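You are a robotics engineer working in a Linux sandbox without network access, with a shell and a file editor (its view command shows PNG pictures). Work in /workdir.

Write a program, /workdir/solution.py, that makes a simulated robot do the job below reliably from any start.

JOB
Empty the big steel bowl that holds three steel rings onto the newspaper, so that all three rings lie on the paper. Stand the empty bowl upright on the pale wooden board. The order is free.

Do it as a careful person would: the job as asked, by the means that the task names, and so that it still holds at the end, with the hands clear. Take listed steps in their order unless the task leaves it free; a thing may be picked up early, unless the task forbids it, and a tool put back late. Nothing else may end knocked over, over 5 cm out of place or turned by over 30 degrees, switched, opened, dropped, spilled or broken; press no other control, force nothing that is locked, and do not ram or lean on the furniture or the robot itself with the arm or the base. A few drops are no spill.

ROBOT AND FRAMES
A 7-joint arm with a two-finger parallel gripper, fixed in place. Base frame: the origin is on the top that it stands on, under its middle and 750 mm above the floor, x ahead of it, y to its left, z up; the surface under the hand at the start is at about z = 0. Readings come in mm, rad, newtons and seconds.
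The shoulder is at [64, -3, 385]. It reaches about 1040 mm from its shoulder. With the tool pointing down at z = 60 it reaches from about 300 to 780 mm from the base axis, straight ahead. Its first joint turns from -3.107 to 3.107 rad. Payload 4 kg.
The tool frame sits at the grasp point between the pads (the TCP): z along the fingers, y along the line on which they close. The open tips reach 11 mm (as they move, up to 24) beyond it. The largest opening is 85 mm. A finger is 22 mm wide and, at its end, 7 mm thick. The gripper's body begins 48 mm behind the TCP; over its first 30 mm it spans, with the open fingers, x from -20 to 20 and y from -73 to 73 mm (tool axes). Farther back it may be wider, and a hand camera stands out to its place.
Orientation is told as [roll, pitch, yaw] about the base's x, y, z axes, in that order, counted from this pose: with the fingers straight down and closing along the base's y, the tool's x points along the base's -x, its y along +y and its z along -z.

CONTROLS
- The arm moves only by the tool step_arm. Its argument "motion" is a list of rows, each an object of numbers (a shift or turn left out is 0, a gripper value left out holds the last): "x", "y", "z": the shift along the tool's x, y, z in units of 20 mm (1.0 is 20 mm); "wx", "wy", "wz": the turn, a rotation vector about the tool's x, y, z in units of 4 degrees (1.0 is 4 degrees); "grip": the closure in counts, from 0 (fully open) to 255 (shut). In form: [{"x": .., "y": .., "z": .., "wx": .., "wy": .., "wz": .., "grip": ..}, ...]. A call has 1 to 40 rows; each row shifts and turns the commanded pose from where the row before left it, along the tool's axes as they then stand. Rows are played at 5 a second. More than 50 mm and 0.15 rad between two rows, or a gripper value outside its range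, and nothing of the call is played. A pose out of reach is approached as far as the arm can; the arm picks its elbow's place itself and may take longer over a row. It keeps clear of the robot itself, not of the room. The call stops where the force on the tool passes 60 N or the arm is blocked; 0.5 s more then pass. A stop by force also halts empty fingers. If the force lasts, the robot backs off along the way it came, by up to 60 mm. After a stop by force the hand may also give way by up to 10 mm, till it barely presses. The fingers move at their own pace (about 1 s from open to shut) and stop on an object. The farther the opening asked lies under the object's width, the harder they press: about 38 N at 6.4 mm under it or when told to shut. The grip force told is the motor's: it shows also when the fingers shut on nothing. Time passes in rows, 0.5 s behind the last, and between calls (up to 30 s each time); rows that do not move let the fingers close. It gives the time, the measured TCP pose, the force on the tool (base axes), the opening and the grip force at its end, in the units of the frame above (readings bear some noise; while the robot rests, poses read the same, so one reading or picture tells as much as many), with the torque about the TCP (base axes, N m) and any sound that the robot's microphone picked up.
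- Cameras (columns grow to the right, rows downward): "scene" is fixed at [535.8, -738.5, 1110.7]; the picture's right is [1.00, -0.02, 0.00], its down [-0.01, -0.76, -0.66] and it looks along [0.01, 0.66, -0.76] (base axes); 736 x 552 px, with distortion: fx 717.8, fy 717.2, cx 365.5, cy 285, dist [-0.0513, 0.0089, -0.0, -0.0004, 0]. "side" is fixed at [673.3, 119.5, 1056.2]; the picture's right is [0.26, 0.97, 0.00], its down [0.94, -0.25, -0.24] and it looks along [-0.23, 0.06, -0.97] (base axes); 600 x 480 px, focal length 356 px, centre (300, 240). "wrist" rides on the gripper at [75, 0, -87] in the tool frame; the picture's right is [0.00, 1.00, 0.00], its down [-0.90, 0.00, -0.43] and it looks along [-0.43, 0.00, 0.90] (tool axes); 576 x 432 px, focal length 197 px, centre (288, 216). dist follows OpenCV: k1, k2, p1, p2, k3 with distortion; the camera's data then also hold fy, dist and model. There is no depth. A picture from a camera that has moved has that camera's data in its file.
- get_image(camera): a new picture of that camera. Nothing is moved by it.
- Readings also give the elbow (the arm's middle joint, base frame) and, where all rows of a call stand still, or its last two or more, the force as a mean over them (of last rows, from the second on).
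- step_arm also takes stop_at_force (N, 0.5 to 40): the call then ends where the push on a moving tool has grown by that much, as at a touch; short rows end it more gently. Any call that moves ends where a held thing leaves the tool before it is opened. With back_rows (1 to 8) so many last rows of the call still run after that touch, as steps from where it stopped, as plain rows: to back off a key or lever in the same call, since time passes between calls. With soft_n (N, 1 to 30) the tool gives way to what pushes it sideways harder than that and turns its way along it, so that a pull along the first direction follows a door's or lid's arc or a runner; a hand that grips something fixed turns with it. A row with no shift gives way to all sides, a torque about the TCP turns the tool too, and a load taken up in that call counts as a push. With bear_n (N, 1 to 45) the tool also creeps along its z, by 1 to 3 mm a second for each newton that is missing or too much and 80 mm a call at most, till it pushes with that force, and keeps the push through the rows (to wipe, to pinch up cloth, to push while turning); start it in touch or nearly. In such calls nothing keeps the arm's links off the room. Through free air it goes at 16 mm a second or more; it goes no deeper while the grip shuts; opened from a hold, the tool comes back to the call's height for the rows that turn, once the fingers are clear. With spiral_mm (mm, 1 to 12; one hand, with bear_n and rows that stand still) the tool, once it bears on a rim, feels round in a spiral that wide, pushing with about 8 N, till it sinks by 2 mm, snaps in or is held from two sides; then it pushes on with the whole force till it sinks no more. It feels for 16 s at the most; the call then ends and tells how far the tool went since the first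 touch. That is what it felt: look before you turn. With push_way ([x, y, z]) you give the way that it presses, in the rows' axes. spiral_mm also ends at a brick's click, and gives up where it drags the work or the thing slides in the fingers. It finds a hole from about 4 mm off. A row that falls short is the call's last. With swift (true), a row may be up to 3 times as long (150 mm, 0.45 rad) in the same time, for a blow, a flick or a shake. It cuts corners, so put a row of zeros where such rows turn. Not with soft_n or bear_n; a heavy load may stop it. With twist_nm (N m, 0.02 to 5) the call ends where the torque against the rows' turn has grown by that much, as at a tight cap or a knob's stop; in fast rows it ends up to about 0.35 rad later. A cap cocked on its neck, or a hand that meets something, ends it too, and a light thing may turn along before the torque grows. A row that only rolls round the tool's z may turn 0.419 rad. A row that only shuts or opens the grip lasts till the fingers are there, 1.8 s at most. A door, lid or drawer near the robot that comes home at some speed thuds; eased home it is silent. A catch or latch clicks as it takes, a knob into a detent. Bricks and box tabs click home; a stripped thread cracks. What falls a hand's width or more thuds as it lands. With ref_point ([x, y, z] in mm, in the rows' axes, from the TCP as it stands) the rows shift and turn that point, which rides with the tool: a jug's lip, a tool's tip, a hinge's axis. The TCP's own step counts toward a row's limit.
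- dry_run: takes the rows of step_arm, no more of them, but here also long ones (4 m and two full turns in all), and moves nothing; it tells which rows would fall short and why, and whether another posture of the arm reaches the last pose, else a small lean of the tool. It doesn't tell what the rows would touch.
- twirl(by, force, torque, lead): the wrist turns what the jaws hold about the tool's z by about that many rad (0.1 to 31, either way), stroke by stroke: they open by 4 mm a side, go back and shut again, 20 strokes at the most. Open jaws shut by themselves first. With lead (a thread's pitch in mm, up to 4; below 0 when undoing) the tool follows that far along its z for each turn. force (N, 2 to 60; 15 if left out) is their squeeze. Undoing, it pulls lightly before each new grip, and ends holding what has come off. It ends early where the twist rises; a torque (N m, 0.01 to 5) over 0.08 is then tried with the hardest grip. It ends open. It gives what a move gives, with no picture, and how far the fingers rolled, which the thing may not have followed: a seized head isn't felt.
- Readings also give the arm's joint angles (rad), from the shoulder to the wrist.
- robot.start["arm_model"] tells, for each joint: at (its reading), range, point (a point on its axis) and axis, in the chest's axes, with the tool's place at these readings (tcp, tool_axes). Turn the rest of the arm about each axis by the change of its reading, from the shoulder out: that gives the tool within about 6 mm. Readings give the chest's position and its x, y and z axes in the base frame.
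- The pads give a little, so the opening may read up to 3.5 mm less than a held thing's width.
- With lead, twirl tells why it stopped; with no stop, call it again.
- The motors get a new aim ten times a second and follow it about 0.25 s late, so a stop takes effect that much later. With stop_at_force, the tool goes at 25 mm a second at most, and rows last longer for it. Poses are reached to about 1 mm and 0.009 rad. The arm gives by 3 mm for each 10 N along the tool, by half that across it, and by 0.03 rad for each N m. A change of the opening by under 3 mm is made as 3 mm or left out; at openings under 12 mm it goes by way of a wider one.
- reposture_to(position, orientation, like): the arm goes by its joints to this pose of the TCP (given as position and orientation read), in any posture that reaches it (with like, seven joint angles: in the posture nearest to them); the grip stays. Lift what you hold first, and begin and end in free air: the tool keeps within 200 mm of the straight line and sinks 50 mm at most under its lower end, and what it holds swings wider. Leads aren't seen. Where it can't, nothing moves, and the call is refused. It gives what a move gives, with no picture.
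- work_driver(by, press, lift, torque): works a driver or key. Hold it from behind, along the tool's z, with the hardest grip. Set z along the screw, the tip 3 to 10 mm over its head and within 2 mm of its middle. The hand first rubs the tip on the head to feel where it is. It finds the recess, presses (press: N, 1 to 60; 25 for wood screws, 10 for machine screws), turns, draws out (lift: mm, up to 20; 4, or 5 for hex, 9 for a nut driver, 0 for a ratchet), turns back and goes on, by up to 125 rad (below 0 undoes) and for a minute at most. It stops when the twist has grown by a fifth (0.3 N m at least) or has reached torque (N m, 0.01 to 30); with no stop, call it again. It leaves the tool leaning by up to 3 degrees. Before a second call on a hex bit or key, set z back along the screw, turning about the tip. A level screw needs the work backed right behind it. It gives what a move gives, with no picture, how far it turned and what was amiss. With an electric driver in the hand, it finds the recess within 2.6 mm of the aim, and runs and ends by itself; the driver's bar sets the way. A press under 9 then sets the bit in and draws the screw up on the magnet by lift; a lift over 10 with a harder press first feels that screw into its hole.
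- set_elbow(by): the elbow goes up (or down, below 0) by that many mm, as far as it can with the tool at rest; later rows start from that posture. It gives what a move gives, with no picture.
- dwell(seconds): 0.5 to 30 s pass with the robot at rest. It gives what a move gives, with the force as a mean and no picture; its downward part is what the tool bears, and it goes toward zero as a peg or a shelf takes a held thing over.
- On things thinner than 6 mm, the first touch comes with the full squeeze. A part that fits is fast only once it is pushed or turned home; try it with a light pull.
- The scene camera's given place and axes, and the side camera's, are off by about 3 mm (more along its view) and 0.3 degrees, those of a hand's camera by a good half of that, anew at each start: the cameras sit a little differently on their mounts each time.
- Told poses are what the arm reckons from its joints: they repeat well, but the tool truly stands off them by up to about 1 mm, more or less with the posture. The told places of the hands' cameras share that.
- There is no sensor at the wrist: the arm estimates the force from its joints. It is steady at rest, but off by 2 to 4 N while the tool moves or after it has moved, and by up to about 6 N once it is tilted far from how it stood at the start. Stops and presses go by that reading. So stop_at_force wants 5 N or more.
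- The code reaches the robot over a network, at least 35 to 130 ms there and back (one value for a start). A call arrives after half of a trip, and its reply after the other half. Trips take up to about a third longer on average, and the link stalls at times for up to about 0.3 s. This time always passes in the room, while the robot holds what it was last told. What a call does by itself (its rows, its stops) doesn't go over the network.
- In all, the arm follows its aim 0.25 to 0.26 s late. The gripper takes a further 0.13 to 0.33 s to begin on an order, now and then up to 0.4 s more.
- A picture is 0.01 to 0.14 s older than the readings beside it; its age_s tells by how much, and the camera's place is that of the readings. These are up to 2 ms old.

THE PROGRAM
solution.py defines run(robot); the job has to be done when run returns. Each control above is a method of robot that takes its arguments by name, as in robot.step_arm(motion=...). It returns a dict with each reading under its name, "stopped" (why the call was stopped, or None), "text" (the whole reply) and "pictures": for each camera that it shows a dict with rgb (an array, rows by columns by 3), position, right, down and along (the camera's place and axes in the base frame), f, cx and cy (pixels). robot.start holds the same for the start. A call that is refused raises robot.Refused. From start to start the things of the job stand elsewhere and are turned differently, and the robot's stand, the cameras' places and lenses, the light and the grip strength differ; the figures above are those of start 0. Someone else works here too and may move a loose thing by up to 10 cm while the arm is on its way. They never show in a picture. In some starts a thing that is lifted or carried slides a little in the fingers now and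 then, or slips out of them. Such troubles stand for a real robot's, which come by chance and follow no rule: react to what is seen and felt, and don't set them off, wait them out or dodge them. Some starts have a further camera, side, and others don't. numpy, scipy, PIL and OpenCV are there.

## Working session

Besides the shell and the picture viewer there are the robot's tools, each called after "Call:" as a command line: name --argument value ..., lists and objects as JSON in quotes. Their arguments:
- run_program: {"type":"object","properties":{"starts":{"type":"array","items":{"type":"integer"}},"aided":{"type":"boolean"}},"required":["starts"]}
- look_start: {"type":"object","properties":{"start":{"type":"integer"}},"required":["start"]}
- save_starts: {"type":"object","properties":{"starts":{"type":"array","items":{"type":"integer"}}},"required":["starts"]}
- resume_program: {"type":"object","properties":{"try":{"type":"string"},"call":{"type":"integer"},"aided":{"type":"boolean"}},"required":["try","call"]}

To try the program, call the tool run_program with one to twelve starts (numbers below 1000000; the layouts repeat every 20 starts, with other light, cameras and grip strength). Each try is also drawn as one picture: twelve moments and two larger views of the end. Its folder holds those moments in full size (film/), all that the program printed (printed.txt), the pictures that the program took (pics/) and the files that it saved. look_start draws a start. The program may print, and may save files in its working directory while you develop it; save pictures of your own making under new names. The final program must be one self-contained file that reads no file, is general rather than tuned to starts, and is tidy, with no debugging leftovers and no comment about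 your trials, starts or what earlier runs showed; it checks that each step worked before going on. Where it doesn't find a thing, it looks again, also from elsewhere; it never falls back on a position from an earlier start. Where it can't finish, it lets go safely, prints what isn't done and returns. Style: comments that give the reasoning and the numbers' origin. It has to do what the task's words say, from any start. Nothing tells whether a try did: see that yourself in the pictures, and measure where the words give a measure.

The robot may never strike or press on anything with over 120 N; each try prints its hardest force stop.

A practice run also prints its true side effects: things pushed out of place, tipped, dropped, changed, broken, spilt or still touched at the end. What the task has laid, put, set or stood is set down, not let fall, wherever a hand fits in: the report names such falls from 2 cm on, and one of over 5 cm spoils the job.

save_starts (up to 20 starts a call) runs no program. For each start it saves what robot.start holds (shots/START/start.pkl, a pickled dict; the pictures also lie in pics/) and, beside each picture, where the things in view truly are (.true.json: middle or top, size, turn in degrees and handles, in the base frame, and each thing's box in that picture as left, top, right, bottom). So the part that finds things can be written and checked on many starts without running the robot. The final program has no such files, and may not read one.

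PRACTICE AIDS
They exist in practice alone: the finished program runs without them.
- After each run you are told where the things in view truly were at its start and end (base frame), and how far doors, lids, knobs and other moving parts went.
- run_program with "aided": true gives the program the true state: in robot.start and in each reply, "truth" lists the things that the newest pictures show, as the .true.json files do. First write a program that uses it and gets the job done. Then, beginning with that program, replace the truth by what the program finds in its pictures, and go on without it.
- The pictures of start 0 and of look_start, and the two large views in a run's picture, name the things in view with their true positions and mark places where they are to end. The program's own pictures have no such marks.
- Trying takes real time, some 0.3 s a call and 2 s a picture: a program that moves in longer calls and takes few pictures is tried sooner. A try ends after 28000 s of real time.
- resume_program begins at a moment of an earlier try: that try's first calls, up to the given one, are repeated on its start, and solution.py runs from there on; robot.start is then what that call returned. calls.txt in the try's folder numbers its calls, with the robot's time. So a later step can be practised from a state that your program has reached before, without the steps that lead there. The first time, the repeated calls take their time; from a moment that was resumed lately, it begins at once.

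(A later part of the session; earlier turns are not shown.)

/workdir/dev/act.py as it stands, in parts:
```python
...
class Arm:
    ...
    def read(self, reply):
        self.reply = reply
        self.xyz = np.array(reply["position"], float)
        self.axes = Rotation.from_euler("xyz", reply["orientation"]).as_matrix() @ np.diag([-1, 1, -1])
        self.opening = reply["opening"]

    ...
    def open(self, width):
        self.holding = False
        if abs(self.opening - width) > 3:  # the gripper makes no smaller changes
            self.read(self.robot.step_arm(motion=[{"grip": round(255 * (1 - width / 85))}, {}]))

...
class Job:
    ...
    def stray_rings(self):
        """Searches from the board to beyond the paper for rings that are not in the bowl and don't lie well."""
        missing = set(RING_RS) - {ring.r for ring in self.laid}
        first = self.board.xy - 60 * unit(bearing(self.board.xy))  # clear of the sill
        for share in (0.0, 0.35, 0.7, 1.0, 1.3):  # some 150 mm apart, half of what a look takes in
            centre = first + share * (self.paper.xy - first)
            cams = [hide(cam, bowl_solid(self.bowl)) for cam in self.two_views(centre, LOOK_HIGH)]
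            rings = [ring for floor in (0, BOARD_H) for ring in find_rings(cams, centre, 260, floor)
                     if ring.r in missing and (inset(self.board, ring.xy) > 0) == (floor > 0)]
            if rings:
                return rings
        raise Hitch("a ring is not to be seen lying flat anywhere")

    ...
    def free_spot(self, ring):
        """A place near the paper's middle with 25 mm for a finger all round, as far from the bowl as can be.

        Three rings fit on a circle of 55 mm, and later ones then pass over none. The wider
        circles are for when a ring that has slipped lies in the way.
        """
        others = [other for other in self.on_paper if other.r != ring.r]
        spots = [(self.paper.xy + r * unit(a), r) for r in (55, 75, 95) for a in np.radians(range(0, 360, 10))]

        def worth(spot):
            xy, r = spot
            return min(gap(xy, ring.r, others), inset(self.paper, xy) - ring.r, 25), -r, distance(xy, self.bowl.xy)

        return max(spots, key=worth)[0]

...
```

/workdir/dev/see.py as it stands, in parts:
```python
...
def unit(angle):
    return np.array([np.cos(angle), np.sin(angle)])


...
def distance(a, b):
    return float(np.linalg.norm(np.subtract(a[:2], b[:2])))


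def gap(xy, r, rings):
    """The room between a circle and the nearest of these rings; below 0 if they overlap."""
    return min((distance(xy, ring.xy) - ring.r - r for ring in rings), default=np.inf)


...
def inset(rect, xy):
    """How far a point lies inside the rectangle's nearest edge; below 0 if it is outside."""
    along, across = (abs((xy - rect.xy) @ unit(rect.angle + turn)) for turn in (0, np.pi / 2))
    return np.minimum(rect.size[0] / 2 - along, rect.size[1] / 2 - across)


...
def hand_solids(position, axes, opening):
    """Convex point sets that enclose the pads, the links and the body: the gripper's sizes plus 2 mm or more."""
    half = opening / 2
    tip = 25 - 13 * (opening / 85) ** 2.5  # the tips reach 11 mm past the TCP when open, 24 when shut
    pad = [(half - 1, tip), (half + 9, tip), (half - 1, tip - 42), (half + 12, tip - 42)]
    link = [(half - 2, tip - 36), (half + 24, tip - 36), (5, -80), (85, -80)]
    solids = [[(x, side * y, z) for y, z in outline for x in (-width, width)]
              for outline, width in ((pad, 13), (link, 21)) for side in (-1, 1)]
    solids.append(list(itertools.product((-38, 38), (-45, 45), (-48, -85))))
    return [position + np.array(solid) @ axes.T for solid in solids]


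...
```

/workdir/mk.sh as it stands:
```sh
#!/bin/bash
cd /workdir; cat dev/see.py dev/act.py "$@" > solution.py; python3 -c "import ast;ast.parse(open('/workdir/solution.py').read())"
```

```bash
cd /workdir && python3 - <<'E'
import re
s=open('dev/see.py').read()
s=s.replace('''    """Convex point sets that enclose the pads, the links and the body: the gripper's sizes plus 2 mm or more."""''','''    """Convex point sets that enclose the pads, the links and the body, with 2 mm or more to spare."""''')
open('dev/see.py','w').write(s)
a=open('dev/act.py').read()
a=a.replace('''"""Searches from the board to beyond the paper for rings that are not in the bowl and don't lie well."""''','''"""Searches from the board to beyond the paper for rings that have left the bowl but lie amiss."""''')
a=a.replace('''        spots = [(self.paper.xy + r * unit(a), r) for r in (55, 75, 95) for a in np.radians(range(0, 360, 10))]
''','''        spots = [(self.paper.xy + r * unit(a), r)
                 for r in (55, 75, 95) for a in np.radians(range(0, 360, 10))]
''')
a=a.replace('''            return min(gap(xy, ring.r, others), inset(self.paper, xy) - ring.r, 25), -r, distance(xy, self.bowl.xy)
''','''            room = min(gap(xy, ring.r, others), inset(self.paper, xy) - ring.r, 25)
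            return room, -r, distance(xy, self.bowl.xy)
''')
open('dev/act.py','w').write(a)
E
./mk.sh && awk '{ if (length($0) > 110) print FILENAME": "FNR": "length($0) }' solution.py; python3 -c "import solution" && echo ok; rm -rf __pycache__
```

```text
ok
```

Call:
run_program --starts '[200,201,202,203,204,205,206,207,208,209]'

```text
start 200: the program ran to its end; ended at 180 s after 114 calls; force stops 0; side effects: none; picture: runs/018_start200/film.png
truly, at the start (base frame, mm): small ring form middle [746.0, 91.0, 17.0], turned 109.0 degrees; newspaper sheet middle [509.0, -120.0, 0.0], its own corners [[300.0, -113.0, 0.0], [538.0, -327.0, 1.0], [718.0, -127.0, 0.0], [481.0, 87.0, 1.0]], 100% lying open; middle ring form middle [766.0, 16.0, 17.0], turned 109.0 degrees; big ring form middle [694.0, 32.0, 17.0], turned 109.0 degrees; big steel bowl middle [730.0, 49.0, 30.0], turned 109.0 degrees; drying board top [548.0, 332.0, 12.0], turned 121.0 degrees; small clay slab middle [299.0, 167.0, 24.0]; drying board middle [548.0, 332.0, 6.0], turned 121.0 degrees; large clay slab middle [288.0, 181.0, 11.0]; wide steel plate middle [280.0, 175.0, 10.0], turned -45.0 degrees
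truly, at the end (base frame, mm): small ring form middle [510.0, -169.0, 13.0], turned 54.0 degrees; newspaper sheet middle [509.0, -120.0, 0.0], its own corners [[300.0, -113.0, 0.0], [538.0, -327.0, 1.0], [718.0, -126.0, 0.0], [480.0, 87.0, 1.0]], 100% lying open; middle ring form middle [564.0, -115.0, 13.0], turned 64.0 degrees; big ring form middle [459.0, -108.0, 13.0], turned 22.0 degrees; big steel bowl middle [545.0, 329.0, 42.0], turned 135.0 degrees; drying board top [548.0, 332.0, 12.0], turned 121.0 degrees; small clay slab middle [299.0, 167.0, 24.0]; large clay slab middle [288.0, 181.0, 11.0]; wide steel plate middle [280.0, 175.0, 10.0], turned -45.0 degrees; wheel head middle [711.0, -314.0, 65.0], turned to 0.0 degrees (shut 0.0, open 360.0)
truly, parts that move: wheel head turns from 0 (shut) to 360 (open) degrees: 0 at the start, 0 to 0 on the way, 0 at the end
Done: the three rings lie on the paper and the empty bowl stands on the board.

start 201: the program ran to its end; ended at 166 s after 114 calls; force stops 0; side effects: none; picture: runs/018_start201/film.png
truly, at the start (base frame, mm): small ring form middle [765.0, 51.0, 17.0], turned 33.0 degrees; newspaper sheet middle [509.0, -120.0, 0.0], its own corners [[300.0, -113.0, 0.0], [538.0, -327.0, 1.0], [718.0, -127.0, 0.0], [481.0, 87.0, 1.0]], 100% lying open; middle ring form middle [697.0, 12.0, 17.0], turned 33.0 degrees; big ring form middle [694.0, 85.0, 17.0], turned 33.0 degrees; big steel bowl middle [721.0, 55.0, 30.0], turned 33.0 degrees; drying board top [576.0, 280.0, 12.0], turned -45.0 degrees; wheel head middle [711.0, -314.0, 65.0], turned to 0.0 degrees (shut 0.0, open 360.0); banding wheel middle [711.0, -314.0, 23.0], turned -45.0 degrees; chalk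 powder bowl middle [852.0, -123.0, 18.0], turned -45.0 degrees; ball stylus middle [939.0, -3.0, 79.0], turned -45.0 degrees
truly, at the end (base frame, mm): small ring form middle [563.0, -126.0, 13.0], turned -16.0 degrees; newspaper sheet middle [509.0, -120.0, 0.0], its own corners [[300.0, -113.0, 0.0], [538.0, -327.0, 1.0], [718.0, -127.0, 0.0], [481.0, 87.0, 1.0]], 100% lying open; middle ring form middle [504.0, -173.0, 13.0], turned -15.0 degrees; big ring form middle [464.0, -95.0, 13.0], turned -28.0 degrees; big steel bowl middle [570.0, 275.0, 42.0], turned 57.0 degrees; drying board top [576.0, 280.0, 12.0], turned -45.0 degrees; small clay slab middle [299.0, 167.0, 24.0]; large clay slab middle [288.0, 181.0, 11.0]; wide steel plate middle [280.0, 175.0, 10.0], turned -45.0 degrees; wheel head middle [711.0, -314.0, 65.0], turned to 0.0 degrees (shut 0.0, open 360.0)
truly, parts that move: wheel head turns from 0 (shut) to 360 (open) degrees: 0 at the start, 0 to 0 on the way, 0 at the end
Done: the three rings lie on the paper and the empty bowl stands on the board.

start 202: the program ran to its end; ended at 174 s after 114 calls; force stops 0; side effects: none; picture: runs/018_start202/film.png
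truly, at the start (base frame, mm): small ring form middle [716.0, 105.0, 17.0], turned -127.0 degrees; newspaper sheet middle [474.0, -85.0, 0.0], its own corners [[265.0, -78.0, 0.0], [502.0, -292.0, 1.0], [683.0, -92.0, 0.0], [445.0, 123.0, 1.0]], 100% lying open; middle ring form middle [767.0, 164.0, 17.0], turned -127.0 degrees; big ring form middle [795.0, 96.0, 17.0], turned -127.0 degrees; big steel bowl middle [759.0, 116.0, 30.0], turned -127.0 degrees; drying board top [541.0, 315.0, 12.0], turned -45.0 degrees; wheel head middle [675.0, -279.0, 65.0], turned to 0.0 degrees (shut 0.0, open 360.0); chalk powder bowl middle [817.0, -88.0, 18.0], turned -45.0 degrees; banding wheel middle [675.0, -279.0, 23.0], turned -45.0 degrees; ball stylus middle [903.0, 32.0, 79.0], turned -45.0 degrees
truly, at the end (base frame, mm): small ring form middle [426.0, -68.0, 13.0], turned -174.0 degrees; newspaper sheet middle [474.0, -85.0, 0.0], its own corners [[265.0, -78.0, 0.0], [502.0, -292.0, 1.0], [683.0, -92.0, 0.0], [445.0, 123.0, 1.0]], 100% lying open; middle ring form middle [527.0, -63.0, 13.0], turned 165.0 degrees; big ring form middle [466.0, -135.0, 13.0], turned 150.0 degrees; big steel bowl middle [536.0, 311.0, 42.0], turned -111.0 degrees; drying board top [541.0, 315.0, 12.0], turned -45.0 degrees; wheel head middle [675.0, -279.0, 65.0], turned to 0.0 degrees (shut 0.0, open 360.0); small clay slab middle [264.0, 202.0, 24.0]; large clay slab middle [253.0, 216.0, 11.0]; wide steel plate middle [244.0, 210.0, 10.0], turned -45.0 degrees
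truly, parts that move: wheel head turns from 0 (shut) to 360 (open) degrees: 0 at the start, 0 to 0 on the way, 0 at the end
Done: the three rings lie on the paper and the empty bowl stands on the board.

start 203: the program ran to its end; ended at 174 s after 110 calls; force stops 0; side effects: none; picture: runs/018_start203/film.png
truly, at the start (base frame, mm): small ring form middle [733.0, 41.0, 17.0], turned -45.0 degrees; newspaper sheet middle [474.0, -85.0, 0.0], its own corners [[265.0, -78.0, 0.0], [502.0, -292.0, 1.0], [683.0, -91.0, 0.0], [445.0, 123.0, 1.0]], 100% lying open; middle ring form middle [682.0, 99.0, 17.0], turned -45.0 degrees; big ring form middle [753.0, 117.0, 17.0], turned -45.0 degrees; big steel bowl middle [728.0, 85.0, 30.0], turned -45.0 degrees; drying board top [576.0, 332.0, 12.0], turned -44.0 degrees; small clay slab middle [264.0, 202.0, 24.0]; drying board middle [576.0, 332.0, 6.0], turned -44.0 degrees; large clay slab middle [253.0, 216.0, 11.0]; wide steel plate middle [244.0, 210.0, 10.0], turned -45.0 degrees
truly, at the end (base frame, mm): small ring form middle [501.0, -27.0, 13.0], turned -75.0 degrees; newspaper sheet middle [474.0, -85.0, 0.0], its own corners [[265.0, -78.0, 0.0], [502.0, -292.0, 1.0], [683.0, -91.0, 0.0], [445.0, 123.0, 1.0]], 100% lying open; middle ring form middle [470.0, -141.0, 13.0], turned -50.0 degrees; big ring form middle [400.0, -84.0, 13.0], turned -110.0 degrees; big steel bowl middle [574.0, 328.0, 42.0], turned -26.0 degrees; drying board top [576.0, 332.0, 12.0], turned -44.0 degrees; wheel head middle [675.0, -279.0, 65.0], turned to 0.0 degrees (shut 0.0, open 360.0); small clay slab middle [264.0, 202.0, 24.0]; large clay slab middle [253.0, 216.0, 11.0]; wide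 steel plate middle [244.0, 210.0, 10.0], turned -45.0 degrees
truly, parts that move: wheel head turns from 0 (shut) to 360 (open) degrees: 0 at the start, 0 to 0 on the way, 0 at the end
Looking again: the load slipped out of the fingers.
Done: the three rings lie on the paper and the empty bowl stands on the board.

start 204: the program ran to its end; ended at 184 s after 114 calls; force stops 0; side effects: none; picture: runs/018_start204/film.png
truly, at the start (base frame, mm): small ring form middle [792.0, 85.0, 17.0], turned 139.0 degrees; newspaper sheet middle [545.0, -155.0, 0.0], its own corners [[335.0, -149.0, 0.0], [573.0, -363.0, 1.0], [754.0, -162.0, 0.0], [516.0, 52.0, 1.0]], 100% lying open; middle ring form middle [848.0, 31.0, 17.0], turned 139.0 degrees; big ring form middle [778.0, 8.0, 17.0], turned 139.0 degrees; big steel bowl middle [800.0, 41.0, 30.0], turned 139.0 degrees; drying board top [615.0, 260.0, 12.0], turned -54.0 degrees; rough clay lump middle [367.0, 565.0, 37.0]; clay scrap middle [254.0, 408.0, 7.0]; clay spatula middle [220.0, 414.0, 24.0], turned 47.0 degrees; deep steel plate middle [294.0, 501.0, 12.0], turned -45.0 degrees; clay ball middle [216.0, 486.0, 21.0]; tall vase middle [85.0, 493.0, 214.0], turned -45.0 degrees; small clay slab middle [335.0, 132.0, 24.0]; large clay slab middle [324.0, 146.0, 11.0]; wide steel plate middle [315.0, 139.0, 10.0], turned -45.0 degrees; drying board middle [615.0, 260.0, 6.0], turned -54.0 degrees
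truly, at the end (base frame, mm): small ring form middle [501.0, -128.0, 13.0], turned 91.0 degrees; newspaper sheet middle [545.0, -155.0, 0.0], its own corners [[335.0, -149.0, 0.0], [573.0, -363.0, 1.0], [754.0, -162.0, 0.0], [516.0, 52.0, 1.0]], 100% lying open; middle ring form middle [599.0, -144.0, 13.0], turned 97.0 degrees; big ring form middle [534.0, -206.0, 13.0], turned 142.0 degrees; big steel bowl middle [606.0, 256.0, 42.0], turned 163.0 degrees; drying board top [615.0, 260.0, 12.0], turned -54.0 degrees; small clay slab middle [335.0, 132.0, 24.0]; large clay slab middle [324.0, 146.0, 11.0]; wide steel plate middle [315.0, 139.0, 10.0], turned -45.0 degrees
truly, parts that move: wheel head turns from 0 (shut) to 360 (open) degrees: 0 at the start, 0 to 0 on the way, 0 at the end
Done: the three rings lie on the paper and the empty bowl stands on the board.

start 205: the program ran to its end; ended at 177 s after 114 calls; force stops 0; side effects: none; picture: runs/018_start205/film.png
truly, at the start (base frame, mm): small ring form middle [776.0, 59.0, 17.0], turned -67.0 degrees; newspaper sheet middle [509.0, -120.0, 0.0], its own corners [[300.0, -113.0, 0.0], [538.0, -328.0, 1.0], [718.0, -127.0, 0.0], [481.0, 87.0, 1.0]], 100% lying open; middle ring form middle [751.0, 133.0, 17.0], turned -67.0 degrees; big ring form middle [823.0, 123.0, 17.0], turned -67.0 degrees; big steel bowl middle [788.0, 103.0, 30.0], turned -67.0 degrees; drying board top [576.0, 279.0, 12.0], turned -45.0 degrees; drying board middle [576.0, 279.0, 6.0], turned -45.0 degrees; small clay slab middle [300.0, 167.0, 24.0]; large clay slab middle [288.0, 181.0, 11.0]; wide steel plate middle [280.0, 174.0, 10.0], turned -45.0 degrees
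truly, at the end (base frame, mm): small ring form middle [503.0, -176.0, 13.0], turned -125.0 degrees; newspaper sheet middle [509.0, -120.0, 0.0], its own corners [[300.0, -113.0, 0.0], [538.0, -328.0, 1.0], [718.0, -127.0, 0.0], [481.0, 87.0, 1.0]], 100% lying open; middle ring form middle [564.0, -130.0, 13.0], turned -126.0 degrees; big ring form middle [455.0, -109.0, 13.0], turned -158.0 degrees; big steel bowl middle [574.0, 274.0, 42.0], turned -50.0 degrees; drying board top [576.0, 279.0, 12.0], turned -45.0 degrees; small clay slab middle [300.0, 167.0, 24.0]; large clay slab middle [288.0, 181.0, 11.0]; wide steel plate middle [280.0, 174.0, 10.0], turned -45.0 degrees; wheel head middle [711.0, -315.0, 65.0], turned to 0.0 degrees (shut 0.0, open 360.0)
truly, parts that move: wheel head turns from 0 (shut) to 360 (open) degrees: 0 at the start, 0 to 0 on the way, 0 at the end
Done: the three rings lie on the paper and the empty bowl stands on the board.

start 206: the program ran to its end; ended at 189 s after 114 calls; force stops 0; side effects: none; picture: runs/018_start206/film.png
truly, at the start (base frame, mm): small ring form middle [845.0, 104.0, 17.0], turned 133.0 degrees; newspaper sheet middle [545.0, -155.0, 0.0], its own corners [[335.0, -149.0, 0.0], [573.0, -363.0, 1.0], [754.0, -162.0, 0.0], [516.0, 52.0, 1.0]], 100% lying open; middle ring form middle [895.0, 44.0, 17.0], turned 133.0 degrees; big ring form middle [823.0, 29.0, 17.0], turned 133.0 degrees; big steel bowl middle [849.0, 60.0, 30.0], turned 133.0 degrees; drying board top [591.0, 313.0, 12.0], turned -40.0 degrees; small clay slab middle [335.0, 132.0, 24.0]; large clay slab middle [324.0, 146.0, 11.0]; wide steel plate middle [315.0, 139.0, 10.0], turned -45.0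 degrees; drying board middle [591.0, 313.0, 6.0], turned -40.0 degrees
truly, at the end (base frame, mm): small ring form middle [491.0, -134.0, 13.0], turned 66.0 degrees; newspaper sheet middle [545.0, -155.0, 0.0], its own corners [[335.0, -149.0, 0.0], [573.0, -363.0, 1.0], [754.0, -162.0, 0.0], [516.0, 52.0, 1.0]], 100% lying open; middle ring form middle [592.0, -143.0, 13.0], turned 86.0 degrees; big ring form middle [531.0, -206.0, 13.0], turned 133.0 degrees; big steel bowl middle [585.0, 307.0, 42.0], turned 155.0 degrees; drying board top [591.0, 313.0, 12.0], turned -40.0 degrees; small clay slab middle [335.0, 132.0, 24.0]; large clay slab middle [324.0, 146.0, 11.0]; wide steel plate middle [315.0, 139.0, 10.0], turned -45.0 degrees
truly, parts that move: wheel head turns from 0 (shut) to 360 (open) degrees: 0 at the start, 0 to 0 on the way, 0 at the end
Done: the three rings lie on the paper and the empty bowl stands on the board.

start 207: the program ran to its end; ended at 182 s after 114 calls; force stops 0; side effects: none; picture: runs/018_start207/film.png
truly, at the start (base frame, mm): small ring form middle [809.0, 111.0, 17.0], turned 63.0 degrees; newspaper sheet middle [509.0, -120.0, 0.0], its own corners [[300.0, -113.0, 0.0], [538.0, -327.0, 1.0], [718.0, -127.0, 0.0], [481.0, 87.0, 1.0]], 100% lying open; middle ring form middle [769.0, 43.0, 17.0], turned 63.0 degrees; big ring form middle [730.0, 106.0, 17.0], turned 63.0 degrees; big steel bowl middle [768.0, 92.0, 30.0], turned 63.0 degrees; drying board top [576.0, 280.0, 12.0], turned -45.0 degrees; drying board middle [576.0, 280.0, 6.0], turned -45.0 degrees; small clay slab middle [299.0, 167.0, 24.0]; large clay slab middle [288.0, 181.0, 11.0]; wide steel plate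 middle [280.0, 175.0, 10.0], turned -45.0 degrees; clay scrap middle [218.0, 444.0, 7.0]
truly, at the end (base frame, mm): small ring form middle [458.0, -109.0, 13.0], turned 17.0 degrees; newspaper sheet middle [509.0, -120.0, 0.0], its own corners [[300.0, -113.0, 0.0], [538.0, -327.0, 1.0], [718.0, -127.0, 0.0], [481.0, 87.0, 1.0]], 100% lying open; middle ring form middle [502.0, -174.0, 13.0], turned -17.0 degrees; big ring form middle [564.0, -112.0, 13.0], turned -25.0 degrees; big steel bowl middle [573.0, 276.0, 42.0], turned 85.0 degrees; drying board top [576.0, 280.0, 12.0], turned -45.0 degrees; small clay slab middle [299.0, 167.0, 24.0]; large clay slab middle [288.0, 181.0, 11.0]; wide steel plate middle [280.0, 175.0, 10.0], turned -45.0 degrees; wheel head middle [711.0, -314.0, 65.0], turned to 0.0 degrees (shut 0.0, open 360.0)
truly, parts that move: wheel head turns from 0 (shut) to 360 (open) degrees: 0 at the start, 0 to 0 on the way, 0 at the end
Done: the three rings lie on the paper and the empty bowl stands on the board.

start 208: the program ran to its end; ended at 171 s after 114 calls; force stops 0; side effects: none; picture: runs/018_start208/film.png
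truly, at the start (base frame, mm): small ring form middle [798.0, 28.0, 17.0], turned 55.0 degrees; newspaper sheet middle [545.0, -155.0, 0.0], its own corners [[335.0, -149.0, 0.0], [573.0, -363.0, 1.0], [754.0, -162.0, 0.0], [516.0, 52.0, 1.0]], 100% lying open; middle ring form middle [749.0, -33.0, 17.0], turned 55.0 degrees; big ring form middle [720.0, 35.0, 17.0], turned 55.0 degrees; big steel bowl middle [755.0, 16.0, 30.0], turned 55.0 degrees; drying board top [612.0, 244.0, 12.0], turned -45.0 degrees; wheel head middle [746.0, -350.0, 65.0], turned to 0.0 degrees (shut 0.0, open 360.0)
truly, at the end (base frame, mm): small ring form middle [489.0, -143.0, 13.0], turned 0.0 degrees; newspaper sheet middle [545.0, -155.0, 0.0], its own corners [[335.0, -149.0, 0.0], [573.0, -363.0, 1.0], [754.0, -162.0, 0.0], [516.0, 52.0, 1.0]], 100% lying open; middle ring form middle [535.0, -209.0, 13.0], turned -22.0 degrees; big ring form middle [601.0, -147.0, 13.0], turned -31.0 degrees; big steel bowl middle [607.0, 238.0, 42.0], turned 77.0 degrees; drying board top [612.0, 244.0, 12.0], turned -45.0 degrees; small clay slab middle [335.0, 132.0, 24.0]; large clay slab middle [324.0, 146.0, 11.0]; wide steel plate middle [315.0, 139.0, 10.0], turned -45.0 degrees
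truly, parts that move: wheel head turns from 0 (shut) to 360 (open) degrees: 0 at the start, 0 to 0 on the way, 0 at the end
Done: the three rings lie on the paper and the empty bowl stands on the board.

start 209: the program ran to its end; ended at 163 s after 114 calls; force stops 0; side effects: none; picture: runs/018_start209/film.png
truly, at the start (base frame, mm): small ring form middle [771.0, 102.0, 17.0], turned 46.0 degrees; newspaper sheet middle [474.0, -85.0, 0.0], its own corners [[265.0, -78.0, 0.0], [502.0, -292.0, 1.0], [683.0, -92.0, 0.0], [445.0, 123.0, 1.0]], 100% lying open; middle ring form middle [713.0, 50.0, 17.0], turned 46.0 degrees; big ring form middle [694.0, 121.0, 17.0], turned 46.0 degrees; big steel bowl middle [726.0, 97.0, 30.0], turned 46.0 degrees; drying board top [571.0, 302.0, 12.0], turned -44.0 degrees; wheel head middle [675.0, -279.0, 65.0], turned to 0.0 degrees (shut 0.0, open 360.0); chalk powder bowl middle [817.0, -88.0, 18.0], turned -45.0 degrees
truly, at the end (base frame, mm): small ring form middle [530.0, -93.0, 13.0], turned -8.0 degrees; newspaper sheet middle [474.0, -85.0, 0.0], its own corners [[265.0, -78.0, 0.0], [502.0, -292.0, 1.0], [683.0, -92.0, 0.0], [445.0, 123.0, 1.0]], 100% lying open; middle ring form middle [468.0, -140.0, 13.0], turned -17.0 degrees; big ring form middle [430.0, -57.0, 13.0], turned -20.0 degrees; big steel bowl middle [571.0, 296.0, 42.0], turned 66.0 degrees; drying board top [571.0, 302.0, 12.0], turned -44.0 degrees; wheel head middle [675.0, -279.0, 65.0], turned to 0.0 degrees (shut 0.0, open 360.0); small clay slab middle [264.0, 202.0, 24.0]; large clay slab middle [253.0, 216.0, 11.0]; wide steel plate middle [244.0, 210.0, 10.0], turned -45.0 degrees
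truly, parts that move: wheel head turns from 0 (shut) to 360 (open) degrees: 0 at the start, 0 to 0 on the way, 0 at the end
Done: the three rings lie on the paper and the empty bowl stands on the board.
```

View /workdir/runs/018_start203/film.png

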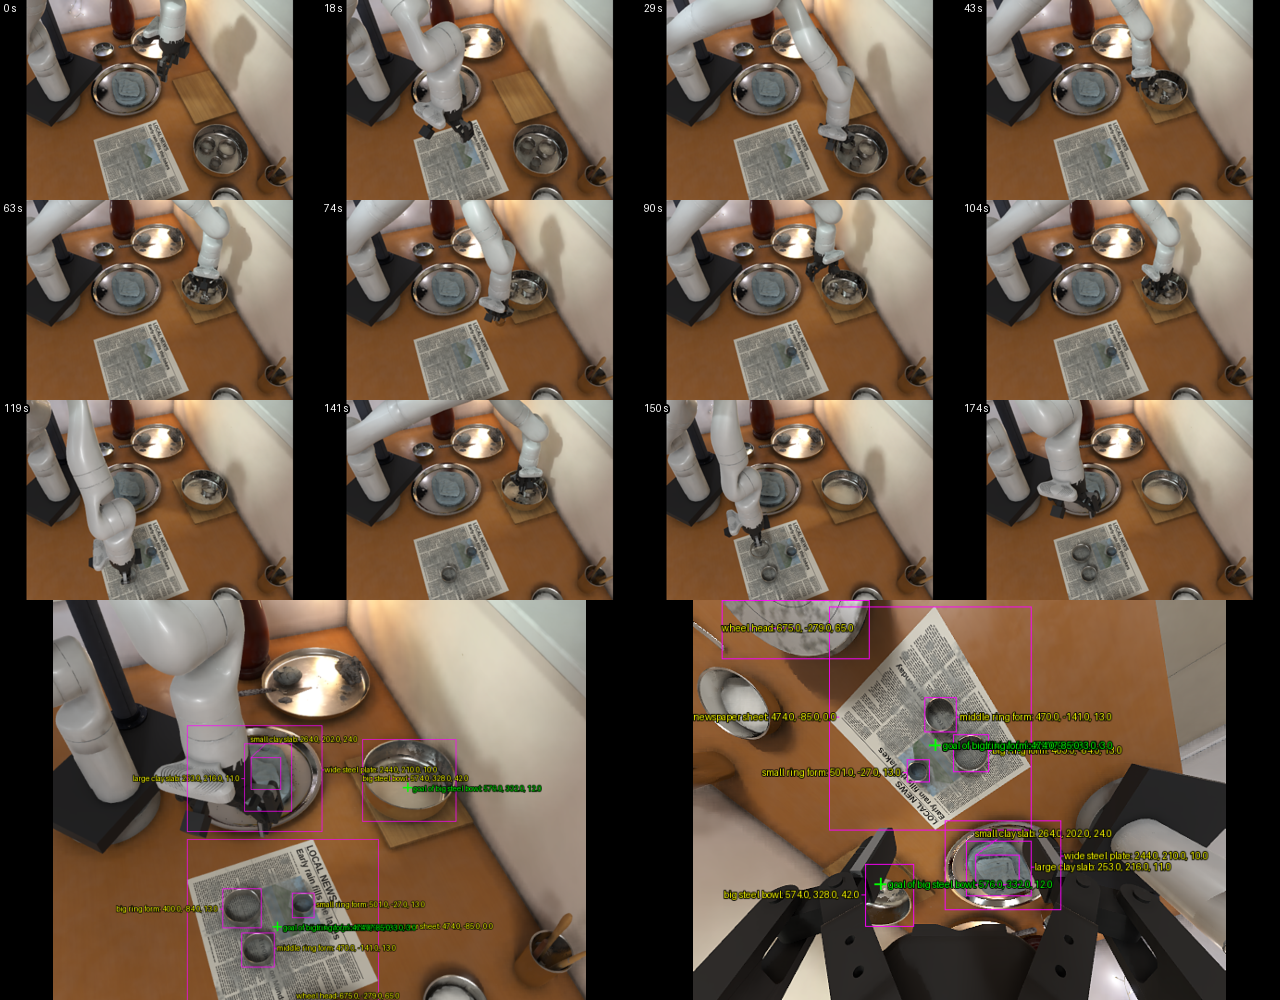

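View /workdir/runs/018_start206/film.png

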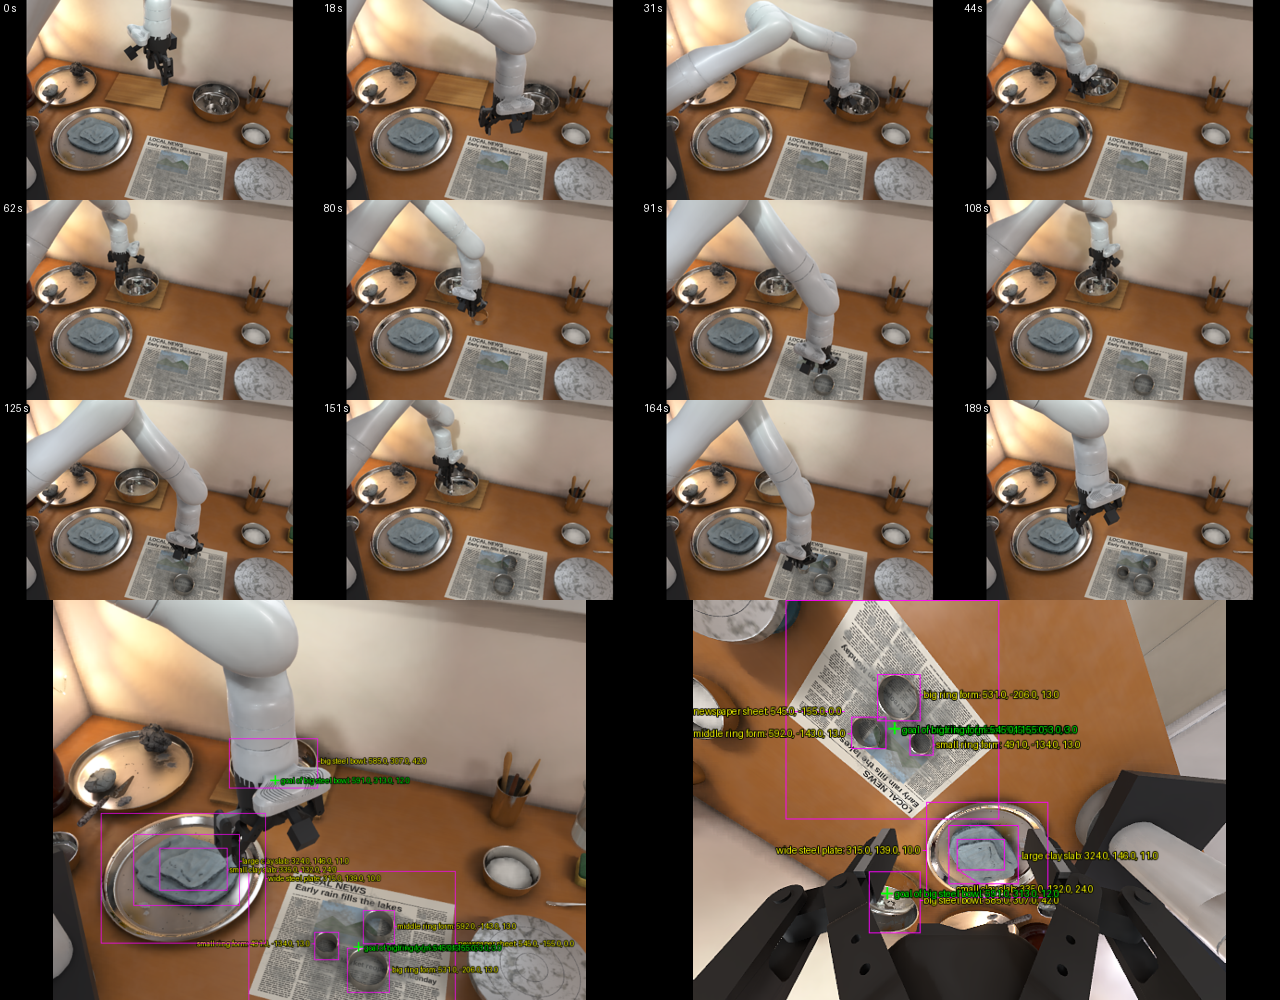

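```bash
cd /workdir && ls runs/018_start203 && cat runs/018_start203/calls.txt | cut -c1-170 | sed -n '25,115p'
```

```text
calls.txt
film
film.png
pics
printed.txt
solution.py
25 47.7 s get_image
26 51.1 s step_arm
27 51.3 s get_image
28 52.5 s step_arm
29 52.5 s get_image
30 56.5 s step_arm
31 56.5 s get_image
32 57.7 s step_arm
33 57.7 s get_image
34 60.0 s step_arm
35 62.5 s step_arm
36 64.5 s step_arm
37 64.5 s get_image
38 65.5 s step_arm
39 67.1 s step_arm
40 68.6 s step_arm
41 70.4 s step_arm
42 72.5 s step_arm
43 73.7 s step_arm
44 76.4 s step_arm
45 78.2 s step_arm
46 79.3 s step_arm
47 81.3 s step_arm
48 84.4 s step_arm
49 84.5 s get_image
50 85.7 s step_arm
51 85.7 s get_image
52 89.6 s step_arm
53 89.7 s get_image
54 90.9 s step_arm
55 90.9 s get_image
56 93.2 s step_arm
57 97.2 s step_arm
58 99.1 s step_arm
59 99.2 s get_image
60 100.1 s step_arm
61 102.0 s step_arm
62 103.6 s step_arm
63 105.3 s step_arm
64 107.9 s step_arm
65 109.1 s step_arm
66 112.6 s step_arm
67 112.7 s get_image
68 112.8 s get_image
69 112.8 s get_image
70 116.1 s step_arm
71 117.5 s step_arm
72 119.2 s step_arm
73 121.2 s step_arm
74 124.8 s step_arm
75 124.8 s get_image
76 126.0 s step_arm
77 126.1 s get_image
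78 130.0 s step_arm
79 130.0 s get_image
80 131.2 s step_arm
81 131.3 s get_image
82 133.5 s step_arm
83 135.2 s step_arm
84 137.2 s step_arm
85 137.3 s get_image
86 138.2 s step_arm
87 139.8 s step_arm
88 141.4 s step_arm
89 143.1 s step_arm
90 145.9 s step_arm
91 147.1 s step_arm
92 150.2 s step_arm
93 150.3 s get_image
94 150.3 s get_image
95 150.4 s get_image
96 153.7 s step_arm
97 155.1 s step_arm
98 156.8 s step_arm
99 158.8 s step_arm
100 162.2 s step_arm
101 162.2 s get_image
102 163.4 s step_arm
103 163.4 s get_image
104 167.4 s step_arm
105 167.4 s get_image
106 168.6 s step_arm
107 168.6 s get_image
108 170.5 s step_arm
109 170.5 s get_image
110 174.4 s step_arm
```

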